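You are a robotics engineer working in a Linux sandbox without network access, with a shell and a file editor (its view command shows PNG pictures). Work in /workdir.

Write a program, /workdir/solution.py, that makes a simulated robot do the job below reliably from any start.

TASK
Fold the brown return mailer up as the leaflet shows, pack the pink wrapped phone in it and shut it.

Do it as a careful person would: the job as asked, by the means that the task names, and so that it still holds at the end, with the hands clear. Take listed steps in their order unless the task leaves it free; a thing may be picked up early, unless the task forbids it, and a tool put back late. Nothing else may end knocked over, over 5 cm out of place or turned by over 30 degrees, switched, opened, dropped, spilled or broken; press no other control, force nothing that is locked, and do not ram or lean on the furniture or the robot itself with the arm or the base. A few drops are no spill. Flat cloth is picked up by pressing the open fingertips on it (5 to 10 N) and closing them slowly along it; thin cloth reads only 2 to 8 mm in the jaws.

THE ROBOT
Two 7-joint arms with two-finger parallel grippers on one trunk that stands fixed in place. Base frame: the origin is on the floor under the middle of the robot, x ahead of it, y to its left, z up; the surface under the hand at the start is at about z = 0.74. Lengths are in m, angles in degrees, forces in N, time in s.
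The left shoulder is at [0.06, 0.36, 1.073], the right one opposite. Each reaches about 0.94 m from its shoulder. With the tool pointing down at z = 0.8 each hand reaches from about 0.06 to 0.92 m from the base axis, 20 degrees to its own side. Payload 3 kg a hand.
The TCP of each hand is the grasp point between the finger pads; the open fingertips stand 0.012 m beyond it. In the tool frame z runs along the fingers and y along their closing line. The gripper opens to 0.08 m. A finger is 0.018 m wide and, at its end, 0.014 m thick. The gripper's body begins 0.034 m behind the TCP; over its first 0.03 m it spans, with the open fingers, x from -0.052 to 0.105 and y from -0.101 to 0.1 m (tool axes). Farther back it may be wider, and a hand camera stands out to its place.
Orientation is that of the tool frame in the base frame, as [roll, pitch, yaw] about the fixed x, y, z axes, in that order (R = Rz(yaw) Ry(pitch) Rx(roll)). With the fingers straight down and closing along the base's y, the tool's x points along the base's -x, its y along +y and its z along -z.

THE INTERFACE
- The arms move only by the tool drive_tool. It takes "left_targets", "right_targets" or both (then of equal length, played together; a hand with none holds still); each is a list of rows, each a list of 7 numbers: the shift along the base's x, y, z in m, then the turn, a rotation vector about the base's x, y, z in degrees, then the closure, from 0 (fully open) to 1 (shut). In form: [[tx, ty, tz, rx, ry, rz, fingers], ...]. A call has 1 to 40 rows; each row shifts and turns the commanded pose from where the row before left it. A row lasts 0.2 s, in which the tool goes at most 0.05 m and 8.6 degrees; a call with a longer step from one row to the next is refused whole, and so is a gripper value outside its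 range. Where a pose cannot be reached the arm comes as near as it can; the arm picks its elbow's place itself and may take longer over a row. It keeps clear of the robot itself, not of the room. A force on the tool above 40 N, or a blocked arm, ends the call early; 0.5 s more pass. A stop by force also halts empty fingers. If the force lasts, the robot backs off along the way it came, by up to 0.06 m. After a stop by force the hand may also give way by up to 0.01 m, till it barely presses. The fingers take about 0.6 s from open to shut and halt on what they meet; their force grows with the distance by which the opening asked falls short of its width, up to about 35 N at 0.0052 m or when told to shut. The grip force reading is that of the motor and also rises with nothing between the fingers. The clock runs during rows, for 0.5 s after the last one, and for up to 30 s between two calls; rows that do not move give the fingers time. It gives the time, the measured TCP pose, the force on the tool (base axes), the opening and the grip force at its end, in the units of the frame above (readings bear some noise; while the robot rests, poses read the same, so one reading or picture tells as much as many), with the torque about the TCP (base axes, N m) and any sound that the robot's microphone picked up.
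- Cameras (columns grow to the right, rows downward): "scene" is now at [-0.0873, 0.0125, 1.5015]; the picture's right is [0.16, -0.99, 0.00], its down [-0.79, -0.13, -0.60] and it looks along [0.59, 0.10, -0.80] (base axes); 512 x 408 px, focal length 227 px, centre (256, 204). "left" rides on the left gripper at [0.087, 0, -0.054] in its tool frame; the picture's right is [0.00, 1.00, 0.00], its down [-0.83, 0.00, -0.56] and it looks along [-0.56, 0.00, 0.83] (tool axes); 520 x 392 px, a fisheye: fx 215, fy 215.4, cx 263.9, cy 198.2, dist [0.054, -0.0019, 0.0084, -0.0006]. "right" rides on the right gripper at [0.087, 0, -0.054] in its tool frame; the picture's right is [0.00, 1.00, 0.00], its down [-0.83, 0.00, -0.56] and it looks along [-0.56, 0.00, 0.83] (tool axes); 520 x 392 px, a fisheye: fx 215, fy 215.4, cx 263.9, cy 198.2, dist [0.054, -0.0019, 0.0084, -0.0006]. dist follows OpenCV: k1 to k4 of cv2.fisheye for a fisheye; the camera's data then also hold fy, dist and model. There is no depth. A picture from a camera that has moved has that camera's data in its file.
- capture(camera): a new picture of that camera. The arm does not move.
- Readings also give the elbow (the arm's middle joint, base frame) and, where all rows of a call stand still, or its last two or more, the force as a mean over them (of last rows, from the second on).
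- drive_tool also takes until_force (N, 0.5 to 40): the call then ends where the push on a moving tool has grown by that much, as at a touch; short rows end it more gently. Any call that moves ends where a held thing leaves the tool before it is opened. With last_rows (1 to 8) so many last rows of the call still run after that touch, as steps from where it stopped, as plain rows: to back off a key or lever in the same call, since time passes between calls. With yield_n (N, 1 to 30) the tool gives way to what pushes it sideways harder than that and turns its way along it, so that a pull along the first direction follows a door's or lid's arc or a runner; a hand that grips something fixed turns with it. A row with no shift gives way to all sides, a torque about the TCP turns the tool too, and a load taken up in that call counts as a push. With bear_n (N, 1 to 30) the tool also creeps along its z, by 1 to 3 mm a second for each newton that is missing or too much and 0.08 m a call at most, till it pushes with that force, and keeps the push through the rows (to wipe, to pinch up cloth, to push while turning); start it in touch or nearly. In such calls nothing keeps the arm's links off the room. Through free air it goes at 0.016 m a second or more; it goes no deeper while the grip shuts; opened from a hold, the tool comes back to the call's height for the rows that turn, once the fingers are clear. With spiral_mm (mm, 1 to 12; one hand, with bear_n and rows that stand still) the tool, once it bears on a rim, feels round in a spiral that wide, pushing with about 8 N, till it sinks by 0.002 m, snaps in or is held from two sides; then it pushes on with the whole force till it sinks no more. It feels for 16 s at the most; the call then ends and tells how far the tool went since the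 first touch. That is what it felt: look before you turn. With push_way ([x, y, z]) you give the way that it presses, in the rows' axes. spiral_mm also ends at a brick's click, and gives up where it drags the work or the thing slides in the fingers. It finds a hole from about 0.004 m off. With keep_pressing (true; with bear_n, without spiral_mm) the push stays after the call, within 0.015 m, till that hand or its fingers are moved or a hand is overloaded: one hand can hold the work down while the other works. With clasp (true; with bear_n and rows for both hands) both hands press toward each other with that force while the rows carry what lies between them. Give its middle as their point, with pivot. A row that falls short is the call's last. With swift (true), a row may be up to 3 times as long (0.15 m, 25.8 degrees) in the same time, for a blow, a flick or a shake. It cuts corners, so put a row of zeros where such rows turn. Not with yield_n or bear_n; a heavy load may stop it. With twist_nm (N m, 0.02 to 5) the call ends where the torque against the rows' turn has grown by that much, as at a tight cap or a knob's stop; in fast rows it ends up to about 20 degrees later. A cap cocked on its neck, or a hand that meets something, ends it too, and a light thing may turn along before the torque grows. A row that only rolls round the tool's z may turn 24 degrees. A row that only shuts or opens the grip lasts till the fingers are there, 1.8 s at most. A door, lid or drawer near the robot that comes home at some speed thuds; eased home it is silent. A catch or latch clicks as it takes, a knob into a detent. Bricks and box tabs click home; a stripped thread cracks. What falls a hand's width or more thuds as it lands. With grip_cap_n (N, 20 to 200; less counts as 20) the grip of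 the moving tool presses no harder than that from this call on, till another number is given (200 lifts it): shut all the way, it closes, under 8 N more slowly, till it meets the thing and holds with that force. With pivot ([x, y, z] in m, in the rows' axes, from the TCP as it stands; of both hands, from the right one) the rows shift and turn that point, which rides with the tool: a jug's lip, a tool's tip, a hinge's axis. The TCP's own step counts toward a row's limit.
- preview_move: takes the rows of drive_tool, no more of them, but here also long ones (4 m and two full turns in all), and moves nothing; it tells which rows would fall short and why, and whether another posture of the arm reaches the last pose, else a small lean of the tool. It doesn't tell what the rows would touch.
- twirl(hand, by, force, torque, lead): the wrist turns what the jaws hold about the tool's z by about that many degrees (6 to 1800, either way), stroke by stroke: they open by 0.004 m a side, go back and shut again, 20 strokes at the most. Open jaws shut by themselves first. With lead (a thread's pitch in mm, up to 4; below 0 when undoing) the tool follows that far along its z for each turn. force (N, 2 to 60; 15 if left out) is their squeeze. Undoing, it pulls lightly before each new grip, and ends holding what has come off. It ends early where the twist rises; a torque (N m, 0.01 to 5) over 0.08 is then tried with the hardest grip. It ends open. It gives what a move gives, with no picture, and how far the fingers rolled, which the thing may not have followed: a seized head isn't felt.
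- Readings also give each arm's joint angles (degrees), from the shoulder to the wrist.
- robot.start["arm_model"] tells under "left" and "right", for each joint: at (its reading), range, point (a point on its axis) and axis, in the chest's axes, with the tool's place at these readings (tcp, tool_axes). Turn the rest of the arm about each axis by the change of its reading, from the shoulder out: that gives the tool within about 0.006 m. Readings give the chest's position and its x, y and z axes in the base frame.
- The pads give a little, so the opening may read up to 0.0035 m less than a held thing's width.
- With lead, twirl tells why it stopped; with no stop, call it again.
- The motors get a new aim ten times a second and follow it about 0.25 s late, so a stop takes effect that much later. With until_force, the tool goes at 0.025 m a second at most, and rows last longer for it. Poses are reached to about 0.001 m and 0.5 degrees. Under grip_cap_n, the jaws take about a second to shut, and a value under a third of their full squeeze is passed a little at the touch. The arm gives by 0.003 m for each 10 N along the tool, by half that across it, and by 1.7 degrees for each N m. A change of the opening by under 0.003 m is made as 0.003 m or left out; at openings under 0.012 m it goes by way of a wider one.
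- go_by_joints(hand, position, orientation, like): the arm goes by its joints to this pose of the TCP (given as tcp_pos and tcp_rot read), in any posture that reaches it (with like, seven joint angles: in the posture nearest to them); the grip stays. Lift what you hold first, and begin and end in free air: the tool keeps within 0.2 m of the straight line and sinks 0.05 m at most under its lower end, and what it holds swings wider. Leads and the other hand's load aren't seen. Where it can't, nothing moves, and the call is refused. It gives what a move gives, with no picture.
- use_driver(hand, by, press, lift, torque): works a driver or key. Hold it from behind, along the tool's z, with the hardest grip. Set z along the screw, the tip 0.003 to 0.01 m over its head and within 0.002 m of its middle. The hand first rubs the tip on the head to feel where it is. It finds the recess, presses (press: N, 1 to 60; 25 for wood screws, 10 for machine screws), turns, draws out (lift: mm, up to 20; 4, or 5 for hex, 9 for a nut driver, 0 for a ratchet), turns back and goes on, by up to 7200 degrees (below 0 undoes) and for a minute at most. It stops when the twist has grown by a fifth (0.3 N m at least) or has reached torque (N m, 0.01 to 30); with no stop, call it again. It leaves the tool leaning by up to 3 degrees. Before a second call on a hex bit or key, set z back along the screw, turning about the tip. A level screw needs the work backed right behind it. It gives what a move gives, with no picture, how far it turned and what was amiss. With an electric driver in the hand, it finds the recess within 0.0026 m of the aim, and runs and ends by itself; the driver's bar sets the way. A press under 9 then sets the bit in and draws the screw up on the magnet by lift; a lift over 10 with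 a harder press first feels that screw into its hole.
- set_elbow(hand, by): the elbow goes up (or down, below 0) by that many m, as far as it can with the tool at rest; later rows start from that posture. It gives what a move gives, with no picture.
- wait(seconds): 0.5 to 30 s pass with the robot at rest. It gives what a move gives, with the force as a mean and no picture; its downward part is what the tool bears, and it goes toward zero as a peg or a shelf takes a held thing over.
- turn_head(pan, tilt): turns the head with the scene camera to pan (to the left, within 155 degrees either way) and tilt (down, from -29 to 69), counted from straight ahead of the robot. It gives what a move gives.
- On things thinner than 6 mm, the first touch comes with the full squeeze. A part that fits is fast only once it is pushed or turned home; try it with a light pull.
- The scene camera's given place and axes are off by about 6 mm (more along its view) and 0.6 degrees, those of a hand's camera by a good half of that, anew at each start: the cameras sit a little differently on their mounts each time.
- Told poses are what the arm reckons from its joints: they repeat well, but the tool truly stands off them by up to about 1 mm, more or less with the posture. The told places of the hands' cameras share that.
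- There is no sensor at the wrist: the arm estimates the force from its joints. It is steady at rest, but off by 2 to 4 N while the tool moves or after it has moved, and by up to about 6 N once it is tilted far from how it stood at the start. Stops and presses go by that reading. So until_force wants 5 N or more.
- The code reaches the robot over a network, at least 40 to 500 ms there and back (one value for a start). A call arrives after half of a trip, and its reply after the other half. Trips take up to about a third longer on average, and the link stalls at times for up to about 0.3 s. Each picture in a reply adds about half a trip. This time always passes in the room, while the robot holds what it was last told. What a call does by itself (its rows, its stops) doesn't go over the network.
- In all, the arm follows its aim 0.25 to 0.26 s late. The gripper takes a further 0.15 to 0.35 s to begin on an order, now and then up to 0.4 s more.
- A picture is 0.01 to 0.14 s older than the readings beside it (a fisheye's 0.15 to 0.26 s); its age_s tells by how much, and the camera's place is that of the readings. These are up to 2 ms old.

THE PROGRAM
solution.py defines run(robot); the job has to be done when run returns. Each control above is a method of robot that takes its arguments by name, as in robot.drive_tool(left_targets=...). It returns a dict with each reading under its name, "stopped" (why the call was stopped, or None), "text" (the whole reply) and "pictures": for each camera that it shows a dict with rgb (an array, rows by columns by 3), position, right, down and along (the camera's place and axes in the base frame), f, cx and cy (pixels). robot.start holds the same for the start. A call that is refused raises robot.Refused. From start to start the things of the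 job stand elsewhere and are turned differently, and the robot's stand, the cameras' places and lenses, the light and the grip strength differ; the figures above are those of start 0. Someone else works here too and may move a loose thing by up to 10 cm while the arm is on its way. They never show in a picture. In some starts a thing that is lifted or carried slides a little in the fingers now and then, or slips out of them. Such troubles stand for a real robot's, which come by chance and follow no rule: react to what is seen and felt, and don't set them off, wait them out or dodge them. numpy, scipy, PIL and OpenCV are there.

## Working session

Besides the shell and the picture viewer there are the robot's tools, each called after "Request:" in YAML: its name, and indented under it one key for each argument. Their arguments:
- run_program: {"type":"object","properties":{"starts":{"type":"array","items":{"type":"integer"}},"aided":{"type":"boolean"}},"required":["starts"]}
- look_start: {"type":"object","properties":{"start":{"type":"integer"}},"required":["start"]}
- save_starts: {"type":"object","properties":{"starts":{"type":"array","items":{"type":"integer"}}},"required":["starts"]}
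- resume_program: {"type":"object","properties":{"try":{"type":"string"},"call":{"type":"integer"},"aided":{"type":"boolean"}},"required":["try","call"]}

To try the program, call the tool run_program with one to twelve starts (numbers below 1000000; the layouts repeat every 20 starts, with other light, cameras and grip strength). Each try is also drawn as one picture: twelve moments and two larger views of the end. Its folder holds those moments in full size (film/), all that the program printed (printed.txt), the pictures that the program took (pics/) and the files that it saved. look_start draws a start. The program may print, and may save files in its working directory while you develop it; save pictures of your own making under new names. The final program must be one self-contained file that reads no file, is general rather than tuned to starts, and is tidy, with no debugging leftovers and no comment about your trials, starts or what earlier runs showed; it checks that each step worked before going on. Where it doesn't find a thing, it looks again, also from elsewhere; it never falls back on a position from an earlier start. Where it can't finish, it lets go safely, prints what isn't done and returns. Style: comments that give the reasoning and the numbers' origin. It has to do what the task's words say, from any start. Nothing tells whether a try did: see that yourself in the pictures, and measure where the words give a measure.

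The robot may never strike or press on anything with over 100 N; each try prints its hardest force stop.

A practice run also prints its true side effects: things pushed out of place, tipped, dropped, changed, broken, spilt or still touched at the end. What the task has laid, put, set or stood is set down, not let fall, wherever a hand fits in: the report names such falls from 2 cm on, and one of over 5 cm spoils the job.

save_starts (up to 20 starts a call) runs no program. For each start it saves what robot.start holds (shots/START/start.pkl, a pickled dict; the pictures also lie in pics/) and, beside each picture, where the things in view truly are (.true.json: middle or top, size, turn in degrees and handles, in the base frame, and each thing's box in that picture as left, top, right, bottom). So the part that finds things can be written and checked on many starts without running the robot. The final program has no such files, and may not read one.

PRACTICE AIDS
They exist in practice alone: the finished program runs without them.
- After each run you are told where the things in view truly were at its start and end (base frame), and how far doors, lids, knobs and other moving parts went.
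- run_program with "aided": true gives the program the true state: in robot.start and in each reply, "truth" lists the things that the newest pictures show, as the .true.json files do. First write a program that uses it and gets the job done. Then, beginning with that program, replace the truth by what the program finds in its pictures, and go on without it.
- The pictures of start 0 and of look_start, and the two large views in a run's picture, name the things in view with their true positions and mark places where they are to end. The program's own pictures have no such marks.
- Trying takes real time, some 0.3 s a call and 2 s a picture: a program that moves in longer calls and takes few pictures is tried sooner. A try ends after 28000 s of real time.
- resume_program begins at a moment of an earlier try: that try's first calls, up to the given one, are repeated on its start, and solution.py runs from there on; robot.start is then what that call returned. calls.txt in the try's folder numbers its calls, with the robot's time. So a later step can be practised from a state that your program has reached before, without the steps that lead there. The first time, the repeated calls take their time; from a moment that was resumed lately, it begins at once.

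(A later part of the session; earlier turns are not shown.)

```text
truly, at the start (base frame, m): brown return mailer middle [0.594, 0.06, 0.741], turned 30.0 degrees; pink wrapped phone middle [0.818, -0.062, 0.751], turned 150.0 degrees; brown return mailer inside top [0.592, 0.064, 0.743], turned 30.0 degrees; brown return mailer left front ear middle [0.533, -0.059, 0.741], turned to -0.0 degrees (shut 90.0, open 0.0); brown return mailer left inner wall middle [0.449, -0.023, 0.741], turned to -0.0 degrees (shut 90.0, open 0.0); brown return mailer left wall top middle [0.471, -0.011, 0.741], turned to -0.0 degrees (shut 90.0, open 0.0); brown return mailer left outer wall middle [0.493, 0.002, 0.741], turned to -0.0 degrees (shut 90.0, open 0.0); brown return mailer front wall middle [0.631, -0.004, 0.741], turned to 0.0 degrees (shut 90.0, open 0.0); brown return mailer right lid wing middle [0.605, 0.237, 0.741], turned to 0.0 degrees (shut 90.0, open 0.0); brown return mailer tuck flap middle [0.487, 0.247, 0.741], turned to -0.0 degrees (shut 90.0, open 0.0); brown return mailer lid middle [0.521, 0.187, 0.741], turned to -0.0 degrees (shut 90.0, open 0.0); brown return mailer left back ear middle [0.461, 0.067, 0.741], turned to 0.0 degrees (shut 90.0, open 0.0); brown return mailer right back ear middle [0.655, 0.179, 0.741], turned to 0.0 degrees (shut 90.0, open 0.0); brown return mailer back wall middle [0.557, 0.125, 0.741], turned to -0.0 degrees (shut 90.0, open 0.0); brown return mailer left lid wing middle [0.435, 0.14, 0.741], turned to 0.0 degrees (shut 90.0, open 0.0); brown return mailer right front ear middle [0.727, 0.053, 0.741], turned to -0.0 degrees (shut 90.0, open 0.0)
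truly, at the end (base frame, m): brown return mailer right wall top middle [0.419, 0.012, 0.787], turned to 90.4 degrees (shut 90.0, open 0.0); brown return mailer left wall top middle [0.422, 0.193, 0.787], turned to 88.5 degrees (shut 90.0, open 0.0); brown return mailer right outer wall middle [0.419, 0.009, 0.764], turned to 89.4 degrees (shut 90.0, open 0.0); brown return mailer left outer wall middle [0.422, 0.196, 0.764], turned to 89.4 degrees (shut 90.0, open 0.0); brown return mailer right lid wing middle [0.418, 0.022, 0.769], turned to 95.3 degrees (shut 90.0, open 0.0); brown return mailer left lid wing middle [0.421, 0.183, 0.769], turned to 95.2 degrees (shut 90.0, open 0.0); brown return mailer right inner wall middle [0.419, 0.016, 0.765], turned to 88.7 degrees (shut 90.0, open 0.0); brown return mailer left inner wall middle [0.422, 0.189, 0.765], turned to 90.5 degrees (shut 90.0, open 0.0); brown return mailer lid middle [0.421, 0.103, 0.785], turned to 90.7 degrees (shut 90.0, open 0.0); brown return mailer back wall middle [0.471, 0.102, 0.764], turned to 91.5 degrees (shut 90.0, open 0.0); brown return mailer front wall middle [0.369, 0.104, 0.764], turned to 89.0 degrees (shut 90.0, open 0.0); magnifying glass middle [0.672, 0.544, 0.749], turned -128.0 degrees
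truly, parts that move: brown return mailer left front ear turns from 90 (shut) to 0 (open) degrees: -0 at the start, -26.7 to 164.1 on the way, 89.4 at the end; brown return mailer left inner wall turns from 90 (shut) to 0 (open) degrees: -0 at the start, -0 to 109.7 on the way, 90.5 at the end; brown return mailer left wall top turns from 90 (shut) to 0 (open) degrees: -0 at the start, -0.2 to 99.3 on the way, 88.5 at the end; brown return mailer left outer wall turns from 90 (shut) to 0 (open) degrees: -0 at the start, -0.7 to 90.5 on the way, 89.4 at the end; brown return mailer front wall turns from 90 (shut) to 0 (open) degrees: 0 at the start, 0 to 145.5 on the way, 89 at the end; brown return mailer right lid wing turns from 90 (shut) to 0 (open) degrees: 0 at the start, 0 to 160.1 on the way, 95.3 at the end; brown return mailer tuck flap turns from 90 (shut) to 0 (open) degrees: -0 at the start, -0 to 116.5 on the way, 88.7 at the end; brown return mailer lid turns from 90 (shut) to 0 (open) degrees: -0 at the start, -61.2 to 90.7 on the way, 90.7 at the end
The mailer is folded, with the phone in it, and shut.

start 216: the program ran to its end; ended at 992 s after 474 calls; force stops 0; side effects: none; picture: runs/131_start216/film.png
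truly, at the start (base frame, m): brown return mailer middle [0.477, 0.27, 0.741], turned 1.0 degrees; pink wrapped phone middle [0.369, 0.043, 0.751], turned 97.0 degrees; brown return mailer inside top [0.476, 0.274, 0.743], turned 1.0 degrees; brown return mailer lid middle [0.473, 0.417, 0.741], turned to -0.0 degrees (shut 90.0, open 0.0); brown return mailer tuck flap middle [0.471, 0.485, 0.741], turned to -0.0 degrees (shut 90.0, open 0.0); brown return mailer left lid wing middle [0.375, 0.416, 0.741], turned to 0.0 degrees (shut 90.0, open 0.0); brown return mailer back wall middle [0.475, 0.344, 0.741], turned to -0.0 degrees (shut 90.0, open 0.0); brown return mailer right lid wing middle [0.571, 0.421, 0.741], turned to 0.0 degrees (shut 90.0, open 0.0); brown return mailer left back ear middle [0.363, 0.34, 0.741], turned to 0.0 degrees (shut 90.0, open 0.0); brown return mailer right back ear middle [0.587, 0.346, 0.741], turned to 0.0 degrees (shut 90.0, open 0.0); brown return mailer left outer wall middle [0.361, 0.267, 0.741], turned to -0.0 degrees (shut 90.0, open 0.0); brown return mailer left wall top middle [0.335, 0.267, 0.741], turned to 0.0 degrees (shut 90.0, open 0.0); brown return mailer right outer wall middle [0.592, 0.273, 0.741], turned to -0.0 degrees (shut 90.0, open 0.0); brown return mailer left inner wall middle [0.31, 0.266, 0.741], turned to 0.0 degrees (shut 90.0, open 0.0); brown return mailer right wall top middle [0.618, 0.274, 0.741], turned to 0.0 degrees (shut 90.0, open 0.0); brown return mailer front wall middle [0.478, 0.196, 0.741], turned to 0.0 degrees (shut 90.0, open 0.0)
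truly, at the end (base frame, m): brown return mailer right wall top middle [0.412, 0.001, 0.786], turned to 92.9 degrees (shut 90.0, open 0.0); brown return mailer left wall top middle [0.414, 0.182, 0.786], turned to 93.8 degrees (shut 90.0, open 0.0); brown return mailer right outer wall middle [0.412, -0.002, 0.764], turned to 89.4 degrees (shut 90.0, open 0.0); brown return mailer right lid wing middle [0.412, 0.011, 0.769], turned to 94.8 degrees (shut 90.0, open 0.0); brown return mailer left outer wall middle [0.414, 0.185, 0.764], turned to 89.4 degrees (shut 90.0, open 0.0); brown return mailer right inner wall middle [0.412, 0.005, 0.764], turned to 86.2 degrees (shut 90.0, open 0.0); brown return mailer left lid wing middle [0.413, 0.172, 0.769], turned to 95.2 degrees (shut 90.0, open 0.0); brown return mailer left inner wall middle [0.414, 0.178, 0.764], turned to 85.2 degrees (shut 90.0, open 0.0); brown return mailer lid middle [0.413, 0.091, 0.784], turned to 90.9 degrees (shut 90.0, open 0.0); brown return mailer back wall middle [0.464, 0.091, 0.764], turned to 91.6 degrees (shut 90.0, open 0.0); brown return mailer front wall middle [0.361, 0.092, 0.764], turned to 88.9 degrees (shut 90.0, open 0.0); white keypad middle [0.374, -0.268, 0.756], turned -90.0 degrees; red front shell middle [0.514, -0.268, 0.751], turned -90.0 degrees; small display middle [0.374, -0.353, 0.755], turned -90.0 degrees; green keypad board middle [0.514, -0.353, 0.754], turned -90.0 degrees; large parts board middle [0.456, -0.354, 0.746], turned -90.0 degrees
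truly, parts that move: brown return mailer lid turns from 90 (shut) to 0 (open) degrees: -0 at the start, -61.8 to 90.9 on the way, 90.9 at the end; brown return mailer tuck flap turns from 90 (shut) to 0 (open) degrees: -0 at the start, -1.5 to 118.6 on the way, 88.6 at the end; brown return mailer left lid wing turns from 90 (shut) to 0 (open) degrees: 0 at the start, -0.2 to 159.2 on the way, 95.2 at the end; brown return mailer back wall turns from 90 (shut) to 0 (open) degrees: -0 at the start, -0 to 146.7 on the way, 91.6 at the end; brown return mailer right lid wing turns from 90 (shut) to 0 (open) degrees: 0 at the start, -0.1 to 161.5 on the way, 94.8 at the end; brown return mailer left back ear turns from 90 (shut) to 0 (open) degrees: 0 at the start, -25.3 to 161.9 on the way, 89.4 at the end; brown return mailer right back ear turns from 90 (shut) to 0 (open) degrees: 0 at the start, -25.3 to 164.2 on the way, 89.4 at the end; brown return mailer left outer wall turns from 90 (shut) to 0 (open) degrees: -0 at the start, -0.9 to 90.6 on the way, 89.4 at the end
The mailer is folded, with the phone in it, and shut.

start 217: the program ran to its end; ended at 782 s after 469 calls; force stops 0; side effects: none; picture: runs/131_start217/film.png
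truly, at the start (base frame, m): brown return mailer middle [0.426, 0.065, 0.741], turned -17.0 degrees; pink wrapped phone middle [0.539, -0.114, 0.751], turned 156.0 degrees; brown return mailer inside top [0.427, 0.068, 0.743], turned -17.0 degrees; brown return mailer right lid wing middle [0.563, 0.177, 0.741], turned to 0.0 degrees (shut 90.0, open 0.0); leaflet middle [0.826, 0.107, 0.873], turned -97.0 degrees; brown return mailer tuck flap middle [0.49, 0.27, 0.741], turned to -0.0 degrees (shut 90.0, open 0.0); brown return mailer right back ear middle [0.555, 0.101, 0.741], turned to 0.0 degrees (shut 90.0, open 0.0); brown return mailer lid middle [0.469, 0.205, 0.741], turned to -0.0 degrees (shut 90.0, open 0.0); brown return mailer back wall middle [0.448, 0.135, 0.741], turned to -0.0 degrees (shut 90.0, open 0.0); brown return mailer right wall top middle [0.562, 0.023, 0.741], turned to 0.0 degrees (shut 90.0, open 0.0); brown return mailer right inner wall middle [0.586, 0.016, 0.741], turned to 0.0 degrees (shut 90.0, open 0.0); brown return mailer right outer wall middle [0.537, 0.03, 0.741], turned to -0.0 degrees (shut 90.0, open 0.0); brown return mailer left lid wing middle [0.376, 0.235, 0.741], turned to 0.0 degrees (shut 90.0, open 0.0); red front shell middle [0.564, -0.318, 0.751], turned -90.0 degrees; brown return mailer right front ear middle [0.512, -0.038, 0.741], turned to -0.0 degrees (shut 90.0, open 0.0); magnifying glass middle [0.86, 0.46, 0.749], turned -173.0 degrees
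truly, at the end (base frame, m): brown return mailer inside top [0.42, 0.092, 0.743], turned -92.0 degrees; brown return mailer right wall top middle [0.414, 0.001, 0.787], turned to 89.8 degrees (shut 90.0, open 0.0); brown return mailer left wall top middle [0.419, 0.182, 0.786], turned to 92.6 degrees (shut 90.0, open 0.0); brown return mailer right outer wall middle [0.413, -0.002, 0.764], turned to 89.4 degrees (shut 90.0, open 0.0); brown return mailer right lid wing middle [0.413, 0.011, 0.768], turned to 94.6 degrees (shut 90.0, open 0.0); brown return mailer left outer wall middle [0.419, 0.185, 0.764], turned to 89.4 degrees (shut 90.0, open 0.0); brown return mailer left lid wing middle [0.418, 0.172, 0.768], turned to 94.9 degrees (shut 90.0, open 0.0); brown return mailer right inner wall middle [0.414, 0.005, 0.765], turned to 89.3 degrees (shut 90.0, open 0.0); brown return mailer left inner wall middle [0.418, 0.178, 0.764], turned to 86.4 degrees (shut 90.0, open 0.0); brown return mailer lid middle [0.416, 0.092, 0.784], turned to 91.1 degrees (shut 90.0, open 0.0); brown return mailer back wall middle [0.467, 0.09, 0.764], turned to 91.6 degrees (shut 90.0, open 0.0); brown return mailer front wall middle [0.364, 0.093, 0.764], turned to 89.0 degrees (shut 90.0, open 0.0); white keypad middle [0.424, -0.318, 0.756], turned -90.0 degrees; red front shell middle [0.564, -0.318, 0.751], turned -90.0 degrees; small display middle [0.424, -0.403, 0.755], turned -90.0 degrees; large parts board middle [0.507, -0.403, 0.746], turned -90.0 degrees
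truly, parts that move: brown return mailer right lid wing turns from 90 (shut) to 0 (open) degrees: 0 at the start, -0.1 to 161 on the way, 94.6 at the end; brown return mailer tuck flap turns from 90 (shut) to 0 (open) degrees: -0 at the start, -0.5 to 120.2 on the way, 88.3 at the end; brown return mailer right back ear turns from 90 (shut) to 0 (open) degrees: 0 at the start, -25.1 to 163.2 on the way, 89.4 at the end; brown return mailer lid turns from 90 (shut) to 0 (open) degrees: -0 at the start, -63.7 to 91.1 on the way, 91.1 at the end; brown return mailer back wall turns from 90 (shut) to 0 (open) degrees: -0 at the start, -0 to 146.6 on the way, 91.6 at the end; brown return mailer right wall top turns from 90 (shut) to 0 (open) degrees: 0 at the start, 0 to 98.9 on the way, 89.8 at the end; brown return mailer right inner wall turns from 90 (shut) to 0 (open) degrees: 0 at the start, 0 to 105.8 on the way, 89.3 at the end; brown return mailer right outer wall turns from 90 (shut) to 0 (open) degrees: -0 at the start, -0 to 90.6 on the way, 89.4 at the end
The mailer is folded, with the phone in it, and shut.

start 218: the program ran to its end; ended at 922 s after 502 calls; force stops 0; side effects: none; picture: runs/131_start218/film.png
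truly, at the start (base frame, m): brown return mailer middle [0.59, 0.121, 0.741], turned 167.0 degrees; pink wrapped phone middle [0.801, -0.131, 0.751], turned -29.0 degrees; brown return mailer inside top [0.589, 0.117, 0.743], turned 167.0 degrees; brown return mailer right front ear middle [0.497, 0.217, 0.741], turned to -0.0 degrees (shut 90.0, open 0.0); brown return mailer front wall middle [0.607, 0.193, 0.741], turned to 0.0 degrees (shut 90.0, open 0.0); brown return mailer right outer wall middle [0.477, 0.147, 0.741], turned to -0.0 degrees (shut 90.0, open 0.0); brown return mailer right wall top middle [0.452, 0.152, 0.741], turned to 0.0 degrees (shut 90.0, open 0.0); brown return mailer right inner wall middle [0.427, 0.158, 0.741], turned to 0.0 degrees (shut 90.0, open 0.0); leaflet middle [0.872, 0.361, 0.873], turned -43.0 degrees; brown return mailer left front ear middle [0.715, 0.167, 0.741], turned to -0.0 degrees (shut 90.0, open 0.0); magnifying glass middle [0.672, 0.615, 0.749], turned -128.0 degrees; brown return mailer right back ear middle [0.465, 0.075, 0.741], turned to 0.0 degrees (shut 90.0, open 0.0); brown return mailer left outer wall middle [0.703, 0.095, 0.741], turned to -0.0 degrees (shut 90.0, open 0.0); brown return mailer back wall middle [0.574, 0.049, 0.741], turned to -0.0 degrees (shut 90.0, open 0.0)
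truly, at the end (base frame, m): brown return mailer left wall top middle [0.455, 0.224, 0.786], turned to 90.8 degrees (shut 90.0, open 0.0); brown return mailer right wall top middle [0.447, 0.044, 0.787], turned to 86.9 degrees (shut 90.0, open 0.0); brown return mailer left lid wing middle [0.453, 0.214, 0.77], turned to 95.7 degrees (shut 90.0, open 0.0); brown return mailer left outer wall middle [0.455, 0.227, 0.764], turned to 89.4 degrees (shut 90.0, open 0.0); brown return mailer right lid wing middle [0.447, 0.053, 0.77], turned to 94.9 degrees (shut 90.0, open 0.0); brown return mailer right outer wall middle [0.447, 0.04, 0.764], turned to 89.4 degrees (shut 90.0, open 0.0); brown return mailer left inner wall middle [0.454, 0.22, 0.765], turned to 88.3 degrees (shut 90.0, open 0.0); brown return mailer right inner wall middle [0.447, 0.047, 0.765], turned to 92.2 degrees (shut 90.0, open 0.0); brown return mailer lid middle [0.451, 0.134, 0.785], turned to 89.7 degrees (shut 90.0, open 0.0); brown return mailer back wall middle [0.502, 0.132, 0.764], turned to 91.6 degrees (shut 90.0, open 0.0); brown return mailer front wall middle [0.399, 0.136, 0.764], turned to 88.9 degrees (shut 90.0, open 0.0); magnifying glass middle [0.672, 0.615, 0.749], turned -128.0 degrees; leaflet middle [0.872, 0.361, 0.873], turned -43.0 degrees
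truly, parts that move: brown return mailer right front ear turns from 90 (shut) to 0 (open) degrees: -0 at the start, -22.2 to 170.1 on the way, 89.4 at the end; brown return mailer front wall turns from 90 (shut) to 0 (open) degrees: 0 at the start, 0 to 143.9 on the way, 88.9 at the end; brown return mailer right outer wall turns from 90 (shut) to 0 (open) degrees: -0 at the start, -0.1 to 90.6 on the way, 89.4 at the end; brown return mailer right wall top turns from 90 (shut) to 0 (open) degrees: 0 at the start, -0.1 to 98.5 on the way, 86.9 at the end; brown return mailer right inner wall turns from 90 (shut) to 0 (open) degrees: 0 at the start, 0 to 111.3 on the way, 92.2 at the end; brown return mailer left front ear turns from 90 (shut) to 0 (open) degrees: -0 at the start, -22.2 to 167.6 on the way, 89.4 at the end; brown return mailer right back ear turns from 90 (shut) to 0 (open) degrees: 0 at the start, -20.2 to 158.4 on the way, 89.4 at the end; brown return mailer left outer wall turns from 90 (shut) to 0 (open) degrees: -0 at the start, -0.7 to 90.6 on the way, 89.4 at the end
The mailer is folded, with the phone in it, and shut.

start 219: the program ran to its end; ended at 827 s after 490 calls; force stops 1, the hardest at 40 N; side effects: none; picture: runs/131_start219/film.png
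truly, at the start (base frame, m): brown return mailer middle [0.358, 0.084, 0.741], turned -77.0 degrees; pink wrapped phone middle [0.436, -0.154, 0.751], turned 120.0 degrees; brown return mailer inside top [0.362, 0.085, 0.743], turned -77.0 degrees; red front shell middle [0.464, -0.318, 0.751], turned -90.0 degrees; leaflet middle [0.736, 0.17, 0.873], turned -98.0 degrees; brown return mailer right inner wall middle [0.396, -0.078, 0.741], turned to 0.0 degrees (shut 90.0, open 0.0); brown return mailer right back ear middle [0.455, -0.008, 0.741], turned to 0.0 degrees (shut 90.0, open 0.0); brown return mailer right wall top middle [0.391, -0.054, 0.741], turned to 0.0 degrees (shut 90.0, open 0.0); brown return mailer right lid wing middle [0.525, 0.023, 0.741], turned to 0.0 degrees (shut 90.0, open 0.0); green keypad board middle [0.464, -0.403, 0.754], turned -90.0 degrees; brown return mailer tuck flap middle [0.568, 0.133, 0.741], turned to -0.0 degrees (shut 90.0, open 0.0); brown return mailer left lid wing middle [0.48, 0.213, 0.741], turned to 0.0 degrees (shut 90.0, open 0.0); brown return mailer right outer wall middle [0.385, -0.029, 0.741], turned to -0.0 degrees (shut 90.0, open 0.0); tape dispenser middle [0.81, -0.23, 0.776], turned -98.0 degrees; brown return mailer lid middle [0.501, 0.118, 0.741], turned to -0.0 degrees (shut 90.0, open 0.0); white keypad middle [0.324, -0.318, 0.756], turned -90.0 degrees
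truly, at the end (base frame, m): brown return mailer inside top [0.357, 0.085, 0.743], turned -92.0 degrees; brown return mailer left wall top middle [0.356, 0.175, 0.786], turned to 92.2 degrees (shut 90.0, open 0.0); brown return mailer right wall top middle [0.349, -0.005, 0.787], turned to 89.1 degrees (shut 90.0, open 0.0); brown return mailer left outer wall middle [0.356, 0.178, 0.764], turned to 89.4 degrees (shut 90.0, open 0.0); brown return mailer left lid wing middle [0.355, 0.165, 0.768], turned to 96.7 degrees (shut 90.0, open 0.0); brown return mailer right outer wall middle [0.349, -0.008, 0.764], turned to 89.4 degrees (shut 90.0, open 0.0); brown return mailer left inner wall middle [0.356, 0.171, 0.765], turned to 86.9 degrees (shut 90.0, open 0.0); brown return mailer right inner wall middle [0.35, -0.001, 0.765], turned to 90.0 degrees (shut 90.0, open 0.0); brown return mailer lid middle [0.353, 0.085, 0.784], turned to 91.1 degrees (shut 90.0, open 0.0); brown return mailer back wall middle [0.404, 0.083, 0.764], turned to 91.5 degrees (shut 90.0, open 0.0); brown return mailer front wall middle [0.301, 0.087, 0.764], turned to 89.0 degrees (shut 90.0, open 0.0); white keypad middle [0.324, -0.318, 0.756], turned -90.0 degrees; red front shell middle [0.464, -0.318, 0.751], turned -90.0 degrees; leaflet middle [0.736, 0.17, 0.873], turned -98.0 degrees; green keypad board middle [0.464, -0.403, 0.754], turned -90.0 degrees; small display middle [0.324, -0.403, 0.755], turned -90.0 degrees
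truly, parts that move: brown return mailer right inner wall turns from 90 (shut) to 0 (open) degrees: 0 at the start, 0 to 99 on the way, 90 at the end; brown return mailer right back ear turns from 90 (shut) to 0 (open) degrees: 0 at the start, -20.5 to 161.4 on the way, 89.4 at the end; brown return mailer right wall top turns from 90 (shut) to 0 (open) degrees: 0 at the start, 0 to 98.3 on the way, 89.1 at the end; brown return mailer right lid wing turns from 90 (shut) to 0 (open) degrees: 0 at the start, 0 to 160.4 on the way, 95.1 at the end; brown return mailer tuck flap turns from 90 (shut) to 0 (open) degrees: -0 at the start, -0.6 to 119.2 on the way, 88.3 at the end; brown return mailer left lid wing turns from 90 (shut) to 0 (open) degrees: 0 at the start, -0.3 to 172 on the way, 96.7 at the end; brown return mailer right outer wall turns from 90 (shut) to 0 (open) degrees: -0 at the start, -0 to 90.6 on the way, 89.4 at the end; brown return mailer lid turns from 90 (shut) to 0 (open) degrees: -0 at the start, -62 to 91.1 on the way, 91.1 at the end
Trying again to bring the box to a spot with room for the lid: stopped in row 1 (left hand): the force on the tool passed its limit at 40 N (the readings are from after the stop); the commanded pose is now the measured one
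The mailer is folded, with the phone in it, and shut.
```

```bash
cd /workdir; ls runs/131_start211/ runs/131_start211/pics | head -40; cat runs/131_start211/printed.txt; grep -n "not in the picture" src/*.py
```

```text
runs/131_start211/:
calls.txt
film
film.png
pics
printed.txt
solution.py

runs/131_start211/pics:
000_left.json
000_left.png
000_right.json
000_right.png
000_scene.json
000_scene.png
005_scene.json
005_scene.png
006_left.json
006_left.png
007_right.json
007_right.png
013_scene.json
013_scene.png
018_scene.json
018_scene.png
019_left.json
019_left.png
020_right.json
020_right.png
024_scene.json
024_scene.png
029_scene.json
029_scene.png
030_left.json
030_left.png
031_right.json
031_right.png
035_scene.json
035_scene.png
040_scene.json
Trying again to find the mailer and the phone: the table is not in the picture
Trying again to find the mailer and the phone: the table is not in the picture
Trying again to find the mailer and the phone: the table is not in the picture
Trying again to find the mailer and the phone: the table is not in the picture
Not done: could not find the mailer and the phone (it does not work after several tries), nor do the steps after it.
src/30_sight.py:35:            raise Snag("the table is not in the picture")
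```

```bash
cd /workdir; sed -n 1,200p src/30_sight.py
```

```text
# ---------------------------------------------------------------------------------------------
# Seeing
# ---------------------------------------------------------------------------------------------

# Hues are log ratios of the channels, taken against the table in the same picture. That cancels
# light and colour cast: in log(red / blue) the card lies 0.95 above the table. On that scale, from
# 0 for the table to 1 for the card, grey and white have 0.5 to 0.6 and the floor's tiles 0.7.
CARD_HUE = 0.95
MOUNT_SPREAD = {"scene": (8.0, 0.7), LEFT: (4.0, 0.45), RIGHT: (4.0, 0.45)}  # mm, degrees
FISHEYE_RIM = 250  # px; beyond it the fisheye's picture is black


class View:
    """A picture with its camera. mounts maps each camera to its error: 3 shifts, then 3 turns."""

    def __init__(self, camera, picture, hands, mounts):
        self.camera, self.picture, self.mounts = camera, picture, mounts
        self.told_place = np.multiply(picture["position"], 1000)
        told = np.column_stack([picture["right"], picture["down"], picture["along"]])
        self.told_axes = Rotation.from_matrix(told).as_matrix()
        self.fisheye = picture.get("model") == "fisheye"
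        self.focal = np.array([picture["f"], picture.get("fy", picture["f"])])
        self.centre = np.array([picture["cx"], picture["cy"]])
        self.shape = picture["rgb"].shape[:2]
        self.hidden = self.hidden_by(hands)
        self.sort_colours()

    def sort_colours(self):
        # The 8 keeps the grain of dark pixels from swinging the ratios.
        rgb = cv2.GaussianBlur(self.picture["rgb"].astype(np.float32), (0, 0), 0.7) + 8
        red, green, blue = np.log(rgb).transpose(2, 0, 1)
        warm, greenish = red - blue, green - (red + blue) / 2
        bluish = (warm < -0.25) & ~self.hidden
        if bluish.sum() < 500:
            raise Snag("the table is not in the picture")
        table = np.median(warm[bluish])
        self.brown = (warm - table) / CARD_HUE
        # The wrapping lacks green by 0.2 to 0.25 against table and card alike.
        self.pink = (greenish - np.median(greenish[bluish]) < -0.12) & (self.brown > 0.5) & (self.brown < 1.15)
        # Nil on card of any brightness, its dark cut edges included, and linear across a blur.
        self.not_card = rgb[..., 2] - rgb[..., 0] * np.float32(np.exp(-table - CARD_HUE))
        self.evidence = np.clip((self.brown - 0.8) * 8, -1, 1) * ~(self.hidden | self.pink)

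    def place(self):
        mount = self.mounts[self.camera]
        turn = Rotation.from_rotvec(mount[3:], degrees=True).as_matrix()
        return self.told_place + self.told_axes @ mount[:3], self.told_axes @ turn

    def distort(self, angle):
        return angle * np.polyval([*self.picture["dist"][::-1], 1], angle ** 2)

    def pixels(self, points):
        origin, axes = self.place()
        local = (points - origin) @ axes
        if self.fisheye:
            radius = np.maximum(np.hypot(local[..., 0], local[..., 1]), 1e-9)
            scale = self.distort(np.minimum(np.arctan2(radius, local[..., 2]), 1.7)) / radius
        else:
            scale = 1 / np.maximum(local[..., 2], 20)
        return local[..., :2] * scale[..., None] * self.focal + self.centre

    def rays(self, pixels):
        flat = (pixels - self.centre) / self.focal
        if self.fisheye:
            radius = np.maximum(np.linalg.norm(flat, axis=-1, keepdims=True), 1e-9)
            angles = np.linspace(0, 1.7, 200)
            angle = np.interp(radius, self.distort(angles), angles)
            local = np.concatenate([flat / radius * np.sin(angle), np.cos(angle)], axis=-1)
        else:
            local = np.concatenate([flat, np.ones_like(flat[..., :1])], axis=-1)
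        return local @ self.place()[1].T

    def hidden_by(self, hands):
        """The pixels that show a hand, or nothing at all; worked out on every fourth."""
        rows, columns = self.shape
        grid = np.stack(np.meshgrid(np.arange(1.5, columns, 4), np.arange(1.5, rows, 4)), axis=-1)
        rays, origin = self.rays(grid), self.place()[0]
        hidden = self.fisheye & (np.linalg.norm(grid - self.centre, axis=-1) > FISHEYE_RIM)
        for hand, pose in hands.items():
            start, along = (origin - pose.p) @ pose.R, rays @ pose.R + 1e-9
            for low, high in hand_blocks(pose.w)[:-1 if hand == self.camera else None]:
                a, b = (low - 2 - start) / along, (high + 2 - start) / along
                enter, leave = np.minimum(a, b).max(-1), np.maximum(a, b).min(-1)
                hidden |= (enter < leave) & (leave > 0)
        hidden = cv2.dilate(hidden.astype(np.uint8), np.ones((3, 3), np.uint8))
        return cv2.resize(hidden, (columns, rows), interpolation=cv2.INTER_NEAREST) > 0

    @staticmethod
    def sample(image, pixels, outside=0.0):
        pixels = pixels.astype(np.float32)
        return cv2.remap(image.astype(np.float32, copy=False), pixels[..., 0], pixels[..., 1],
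                         cv2.INTER_LINEAR, borderValue=outside)

    def silhouette(self, points, normals):
        mask = np.zeros(self.shape, np.uint8)
        for depth in np.linspace(-HALF_CARD, HALF_CARD, 3):
            outlines = np.round(self.pixels(points + depth * normals) * 8).astype(np.int32)
            for outline in np.split(outlines, RIM_STARTS):
                cv2.fillPoly(mask, [outline], 1, shift=3)
        return mask

    def edges(self, points, tangents, normals, reach):
        """Match the silhouette of the model with the card's edges within reach px.

        Returns the samples that should show, their points, the picture's normals there and the
        distances to the edges found (nan where there is none).
        """
        middle = self.pixels(points)
        along = self.pixels(points + tangents) - middle
        length = np.linalg.norm(along, axis=1, keepdims=True)
        across = along[:, ::-1] * (1, -1) / np.maximum(length, 1e-9)
        # Each sample may bound the silhouette to either side, with the face that lies that way.
        index = np.tile(np.flatnonzero(length[:, 0] > 0.08), 2)
        across = across[index] * np.repeat((1, -1), len(index) // 2)[:, None]
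        face = np.sign(((self.pixels(points + normals) - middle)[index] * across).sum(1))
        corner = points[index] + HALF_CARD * face[:, None] * normals[index]
        start = self.pixels(corner)
        probes = start[:, None] + np.array([1.3, 2.5, 4.0])[:, None] * across[:, None]
        covered = self.silhouette(points, normals) | self.hidden
        shows = self.sample(covered, probes, 1.0).max(1) < 0.5
        shows &= self.sample(self.hidden, (start - 3 * across)[:, None], 1.0)[:, 0] < 0.5
        index, corner, across, start = index[shows], corner[shows], across[shows], start[shows]
        if not len(index):
            return index, corner, across, np.zeros(0)
        offsets = np.arange(-reach - 3, reach + 4)
        line = start[:, None] + offsets[:, None] * across[:, None]
        level, brown = self.sample(self.not_card, line), self.sample(self.brown, line)
        slope = np.gradient(level, axis=1)
        before, here, after = slope[:, 2:-4], slope[:, 3:-3], slope[:, 4:-2]
        inside = np.maximum(brown[:, :-6], brown[:, 1:-5])
        outside = np.minimum(brown[:, 6:], brown[:, 5:-1])
        good = (here >= before) & (here > after) & (here > 1.5) & (inside > 0.66) & (outside < 0.76)
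        good &= inside - outside > 0.22
        merit = good * np.sqrt(np.abs(here)) * np.exp(-(offsets[3:-3] / reach) ** 2)
        best = np.arange(len(index)), merit.argmax(1)
        curve = np.minimum(before[best] - 2 * here[best] + after[best], -1e-6)
        distance = offsets[3:-3][best[1]] + (before[best] - after[best]) / (2 * curve)
        return index, corner, across, np.where(good[best], distance, np.nan)


def overlap(views, state):
    """How well the model's silhouettes cover what is brown, in pixels."""
    points, _, normals = rim(state)
    return sum(float((view.silhouette(points, normals) * view.evidence).sum()) for view in views)


def square(half, spacing):
    """Level shifts on a square grid about zero."""
    line = np.arange(-half, half + 1e-6, spacing)
    return np.array([vec(x, y) for x in line for y in line])


def search(views, state, shifts, turns):
    """The state, shifted and turned so that most of its surface falls on brown."""
    points = rim(state)[0]
    middles = np.array([part.mean(0) for part in np.split(points, RIM_STARTS)])[RIM_OWNER]
    origin = vec(state["x"], state["y"])
    surface = (0.85 * points + 0.15 * middles)[::8] - origin
    scores = np.zeros((len(turns), len(shifts)))
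    for row, turn in zip(scores, turns):
        places = surface @ spin(Z, turn).T + origin + shifts[:, None]
        for view in views:
            row += view.sample(view.evidence, view.pixels(places)).mean(1)
    # Among equals, the smallest change.
    scores -= 1e-5 * (np.abs(turns)[:, None] + np.linalg.norm(shifts, axis=1))
    turn, shift = np.unravel_index(scores.argmax(), scores.shape)
    return dict(state, x=state["x"] + shifts[shift, 0], y=state["y"] + shifts[shift, 1],
                yaw=wrap(state["yaw"] + turns[turn]))


def scan(views, state, creases):
    """Try each crease at all its angles. One that the silhouettes can't tell stays as expected."""
    expected, state = state, dict(state)
    for crease in list(creases) * 2:
        angles = np.r_[state[crease], np.arange(-72 if crease == "lid" else -24, 115, 6.0)]
        scores = [overlap(views, dict(state, **{crease: angle})) for angle in angles]
        state[crease] = angles[np.argmax(scores - 1.5 * np.abs(angles - expected[crease]))]
    return state


def motions(state, keys, index, points):
    """How the given rim points move with one unit of each of the keys of a state."""
    origins, axes = panel_frames(state)
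    per_degree = np.radians(1)
    columns = []
    for key in keys:
        if key in ("x", "y", "z"):
            columns.append(np.broadcast_to(np.eye(3)["xyz".index(key)], points.shape))
        elif key == "yaw":
            columns.append(np.cross(Z, points - vec(state["x"], state["y"])) * per_degree)
        else:
            panel = CREASES.index(key)
            carried = MOVES[RIM_OWNER[index], panel][:, None]
            columns.append(np.cross(axes[panel][:, 0], points - origins[panel]) * per_degree * carried)
    return np.stack(columns, axis=-1)


class Fit(NamedTuple):
    state: dict
    doubt: dict  # the standard error left in each key that was free
```

```bash
cd /workdir; python3 -c "
from PIL import Image
import numpy as np, cv2
fs=['000_scene','000_left','000_right','005_scene','006_left','007_right']
W=Image.new('RGB',(1560,816))
for i,f in enumerate(fs):
    im=Image.open(f'runs/131_start211/pics/{f}.png').convert('RGB'); W.paste(im,((i%3)*520,(i//3)*408))
    rgb=cv2.GaussianBlur(np.array(im).astype(np.float32),(0,0),0.7)+8
    r,g,b=np.log(rgb).transpose(2,0,1); w=r-b
    print(f,(w<-0.25).sum(),np.percentile(w,[1,5,10,25,50,75,95]).round(2))
W.save('tmp/v211.png')
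"
```

```text
000_scene 846 [-0.24 -0.23 -0.2   0.28  0.32  0.37  0.51]
000_left 56978 [-0.49 -0.48 -0.47 -0.43  0.07  0.13  0.5 ]
000_right 51625 [-0.5  -0.48 -0.47 -0.29  0.06  0.13  0.5 ]
005_scene 511 [-0.24 -0.23 -0.2   0.29  0.32  0.36  0.5 ]
006_left 52066 [-0.49 -0.48 -0.48 -0.3   0.05  0.12  0.28]
007_right 42524 [-0.5  -0.49 -0.47 -0.04  0.06  0.14  0.46]
```

View /workdir/tmp/v211.png

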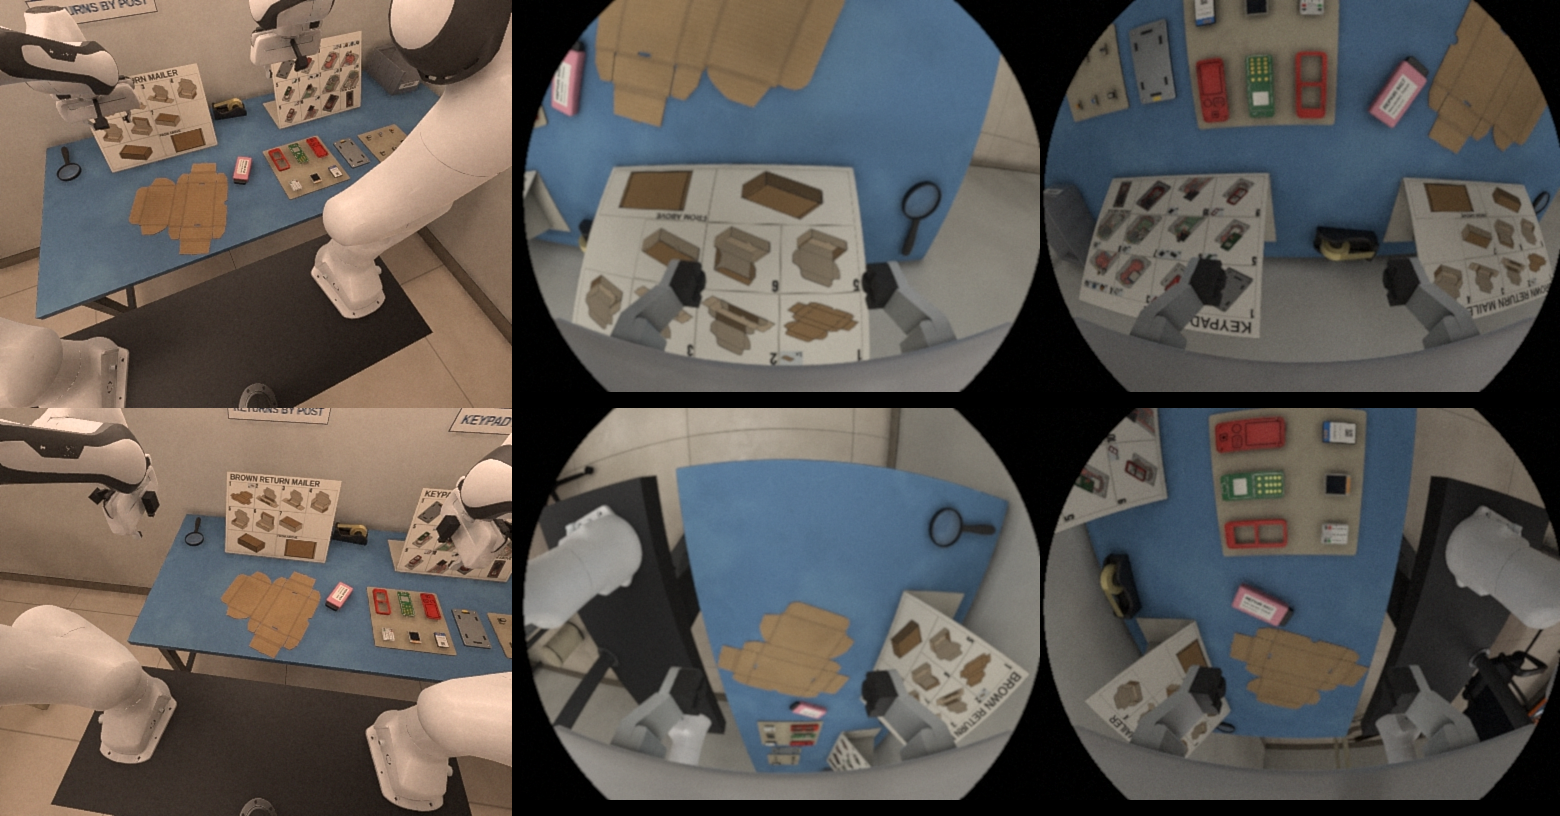

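```bash
cd /workdir; sed -n 200,420p src/30_sight.py; grep -n "View(" src/*.py
```

```text
    doubt: dict  # the standard error left in each key that was free
    found: np.ndarray  # for each panel, how many edge points were found where the model has them
    sought: np.ndarray  # ... and how many should have shown

    def support(self, *names):
        panels = [list(PANELS).index(name) for name in names or PANELS]
        return self.found[panels].sum() / max(self.sought[panels].sum(), 1)


def fit(views, state, spread, reaches=(10, 7, 5, 3, 3), calibrate=False):
    """Gauss-Newton fit of the model's silhouettes to the card's edges in all views.

    spread gives the keys that may change, each with its prior standard deviation. With calibrate,
    the errors of the cameras' mounts are fitted too, and changed in place.
    """
    keys, state = list(spread), dict(state)
    cameras = sorted({view.camera for view in views}) if calibrate else []
    mounts = views[0].mounts
    prior = np.r_[[spread[key] for key in keys], *[np.repeat(MOUNT_SPREAD[c], 3) for c in cameras]]
    gone = np.r_[np.zeros(len(keys)), *[mounts[c] for c in cameras]]
    for reach in reaches:
        normal, pull = np.diag(prior ** -2.0), -gone / prior ** 2
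        found, sought = np.zeros((2, len(PANELS)))
        shape = rim(state)
        for view in views:
            index, points, across, distance = view.edges(*shape, reach)
            sought += np.bincount(RIM_OWNER[index], minlength=len(PANELS))
            found += np.bincount(RIM_OWNER[index], np.abs(distance) < 1.5, len(PANELS))
            seen = ~np.isnan(distance)
            if seen.sum() < 5:
                continue
            index, points, across, distance = index[seen], points[seen], across[seen], distance[seen]
            here = view.pixels(points)
            gradient = np.column_stack([((view.pixels(points + e) - here) * across).sum(1) for e in (X, Y, Z)])
            jacobian = np.zeros((len(index), len(prior)))
            jacobian[:, :len(keys)] = np.einsum("ni,nik->nk", gradient, motions(state, keys, index, points))
            if calibrate:
                origin, axes = view.place()
                first = len(keys) + 6 * cameras.index(view.camera)
                jacobian[:, first:first + 3] = -gradient @ axes
                jacobian[:, first + 3:first + 6] = np.radians(np.cross(gradient, points - origin) @ axes)
            # Neighbours on an edge err alike, so each counts as if it were good to 1.5 px only.
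            weight = 1 / (1 + (distance / (reach / 3)) ** 2) ** 2 / 1.5 ** 2
            normal += jacobian.T @ (jacobian * weight[:, None])
            pull += jacobian.T @ (distance * weight)
        change = np.linalg.solve(normal, pull)
        gone += change
        for key, value in zip(keys, change):
            state[key] += value
        for camera, value in zip(cameras, change[len(keys):].reshape(-1, 6)):
            mounts[camera] += value
    return Fit(state, dict(zip(keys, np.sqrt(np.diag(np.linalg.inv(normal))))), found, sought)


def lid_by_print(views, state):
    """The lid's angle at which two cameras see the same print on it.

    The box's outline hardly changes over the lid's last 15 degrees, but this is good to one.
    """
    spots, lid = block_points(vec(-70, 10, -HALF_CARD), vec(70, 92, -HALF_CARD), 1.5), CREASES.index("lid")
    prints = [cv2.GaussianBlur(view.picture["rgb"][..., 2].astype(np.float32), (0, 0), 1) for view in views]

    def likeness(angle):
        origins, axes = panel_frames(dict(state, lid=angle))
        points = origins[lid] + spots @ axes[lid].T
        return np.corrcoef([view.sample(image, view.pixels(points)[None])[0] for view, image in zip(views, prints)])[0, 1]

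    return max(np.arange(30.0, 100), key=likeness)


PHONE_LENGTH, PHONE_WIDTH, PHONE_HEIGHT = 126.0, 56.0, 22.0
SLEEVE_LENGTH = 110.0  # the pink part; the phone's black end stands out of it


class Phone(NamedTuple):
    middle: np.ndarray  # in the base frame, with z = 0
    yaw: float  # toward its black end

    def outline(self):
        return block_points(-vec(PHONE_LENGTH, PHONE_WIDTH) / 2, vec(PHONE_LENGTH, PHONE_WIDTH) / 2, 14) \
            @ spin(Z, self.yaw).T + self.middle


def find_phone(views, floor, black_end=None):
    """The phone, if it lies level at that height, from the nearest view that shows all of it.

    In the shade of the box its black end is hard to tell, so there the way of that end is given.
    """
    found = []
    for view in views:
        pink = view.pink & ~view.hidden
        count, labels = cv2.connectedComponents(cv2.dilate(pink.astype(np.uint8), np.ones((3, 3), np.uint8)))
        sizes = np.bincount(labels[pink], minlength=count)
        for label in np.flatnonzero(sizes > 60):
            hull = cv2.convexHull(np.argwhere(pink & (labels == label))[:, ::-1].astype(np.int32))
            inside = cv2.fillConvexPoly(np.zeros(view.shape, np.uint8), hull, 1) > 0
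            # Red parts have a pink fringe, but are red within.
            if sizes[label] < 0.25 * inside.sum() or (view.brown[inside] > 1.3).mean() > 0.1:
                continue
            origin, rays = view.place()[0], view.rays(hull[:, 0].astype(float))
            cut_off = view.sample(view.hidden, hull + 2 * square(1, 1)[:, :2], 1.0).any()
            if cut_off or rays[:, 2].max() > -0.2:
                continue
            # A block's plan is where its silhouette, cast on its top and on its bottom, overlaps.
            top, bottom = ((origin + rays * (floor + z - origin[2]) / rays[:, 2:])[:, :2].astype(np.float32)
                           for z in (PHONE_HEIGHT - 3, 5))
            area, plan = cv2.intersectConvexConvex(top, bottom)
            if area < 100:
                continue
            middle, size, yaw = cv2.minAreaRect(plan)
            if abs(max(size) - SLEEVE_LENGTH) > 12 or abs(min(size) - PHONE_WIDTH) > 12:
                continue
            yaw += 90 * (size[0] < size[1])
            along = spin(Z, yaw) @ X
            # A shadow is as dark as the black end, but keeps the colour of the table or the card.
            patch = block_points(vec(SLEEVE_LENGTH / 2 + 3, -16, 17), vec(SLEEVE_LENGTH / 2 + 13, 16, 17), 3)
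            ends = np.array([patch @ spin(Z, way).T for way in (yaw, yaw + 180)]) + vec(*middle, floor)
            colour = np.ptp(view.picture["rgb"], axis=2) + view.picture["rgb"].max(axis=2) / 4
            ahead, behind = np.median(view.sample(colour, view.pixels(ends), 255), axis=1)
            yaw += 180 * (ahead > behind if black_end is None else along @ black_end < 0)
            middle = vec(*middle) + spin(Z, yaw) @ X * (PHONE_LENGTH - SLEEVE_LENGTH) / 2
            found.append((np.linalg.norm(middle + Z * floor - origin), Phone(middle, yaw)))
    return min(found, key=lambda entry: entry[0])[1] if found else None


src/60_watch.py:37:        self.views = [View(camera, self.robot.capture(camera=camera)["pictures"][camera], hands, self.mounts)
```

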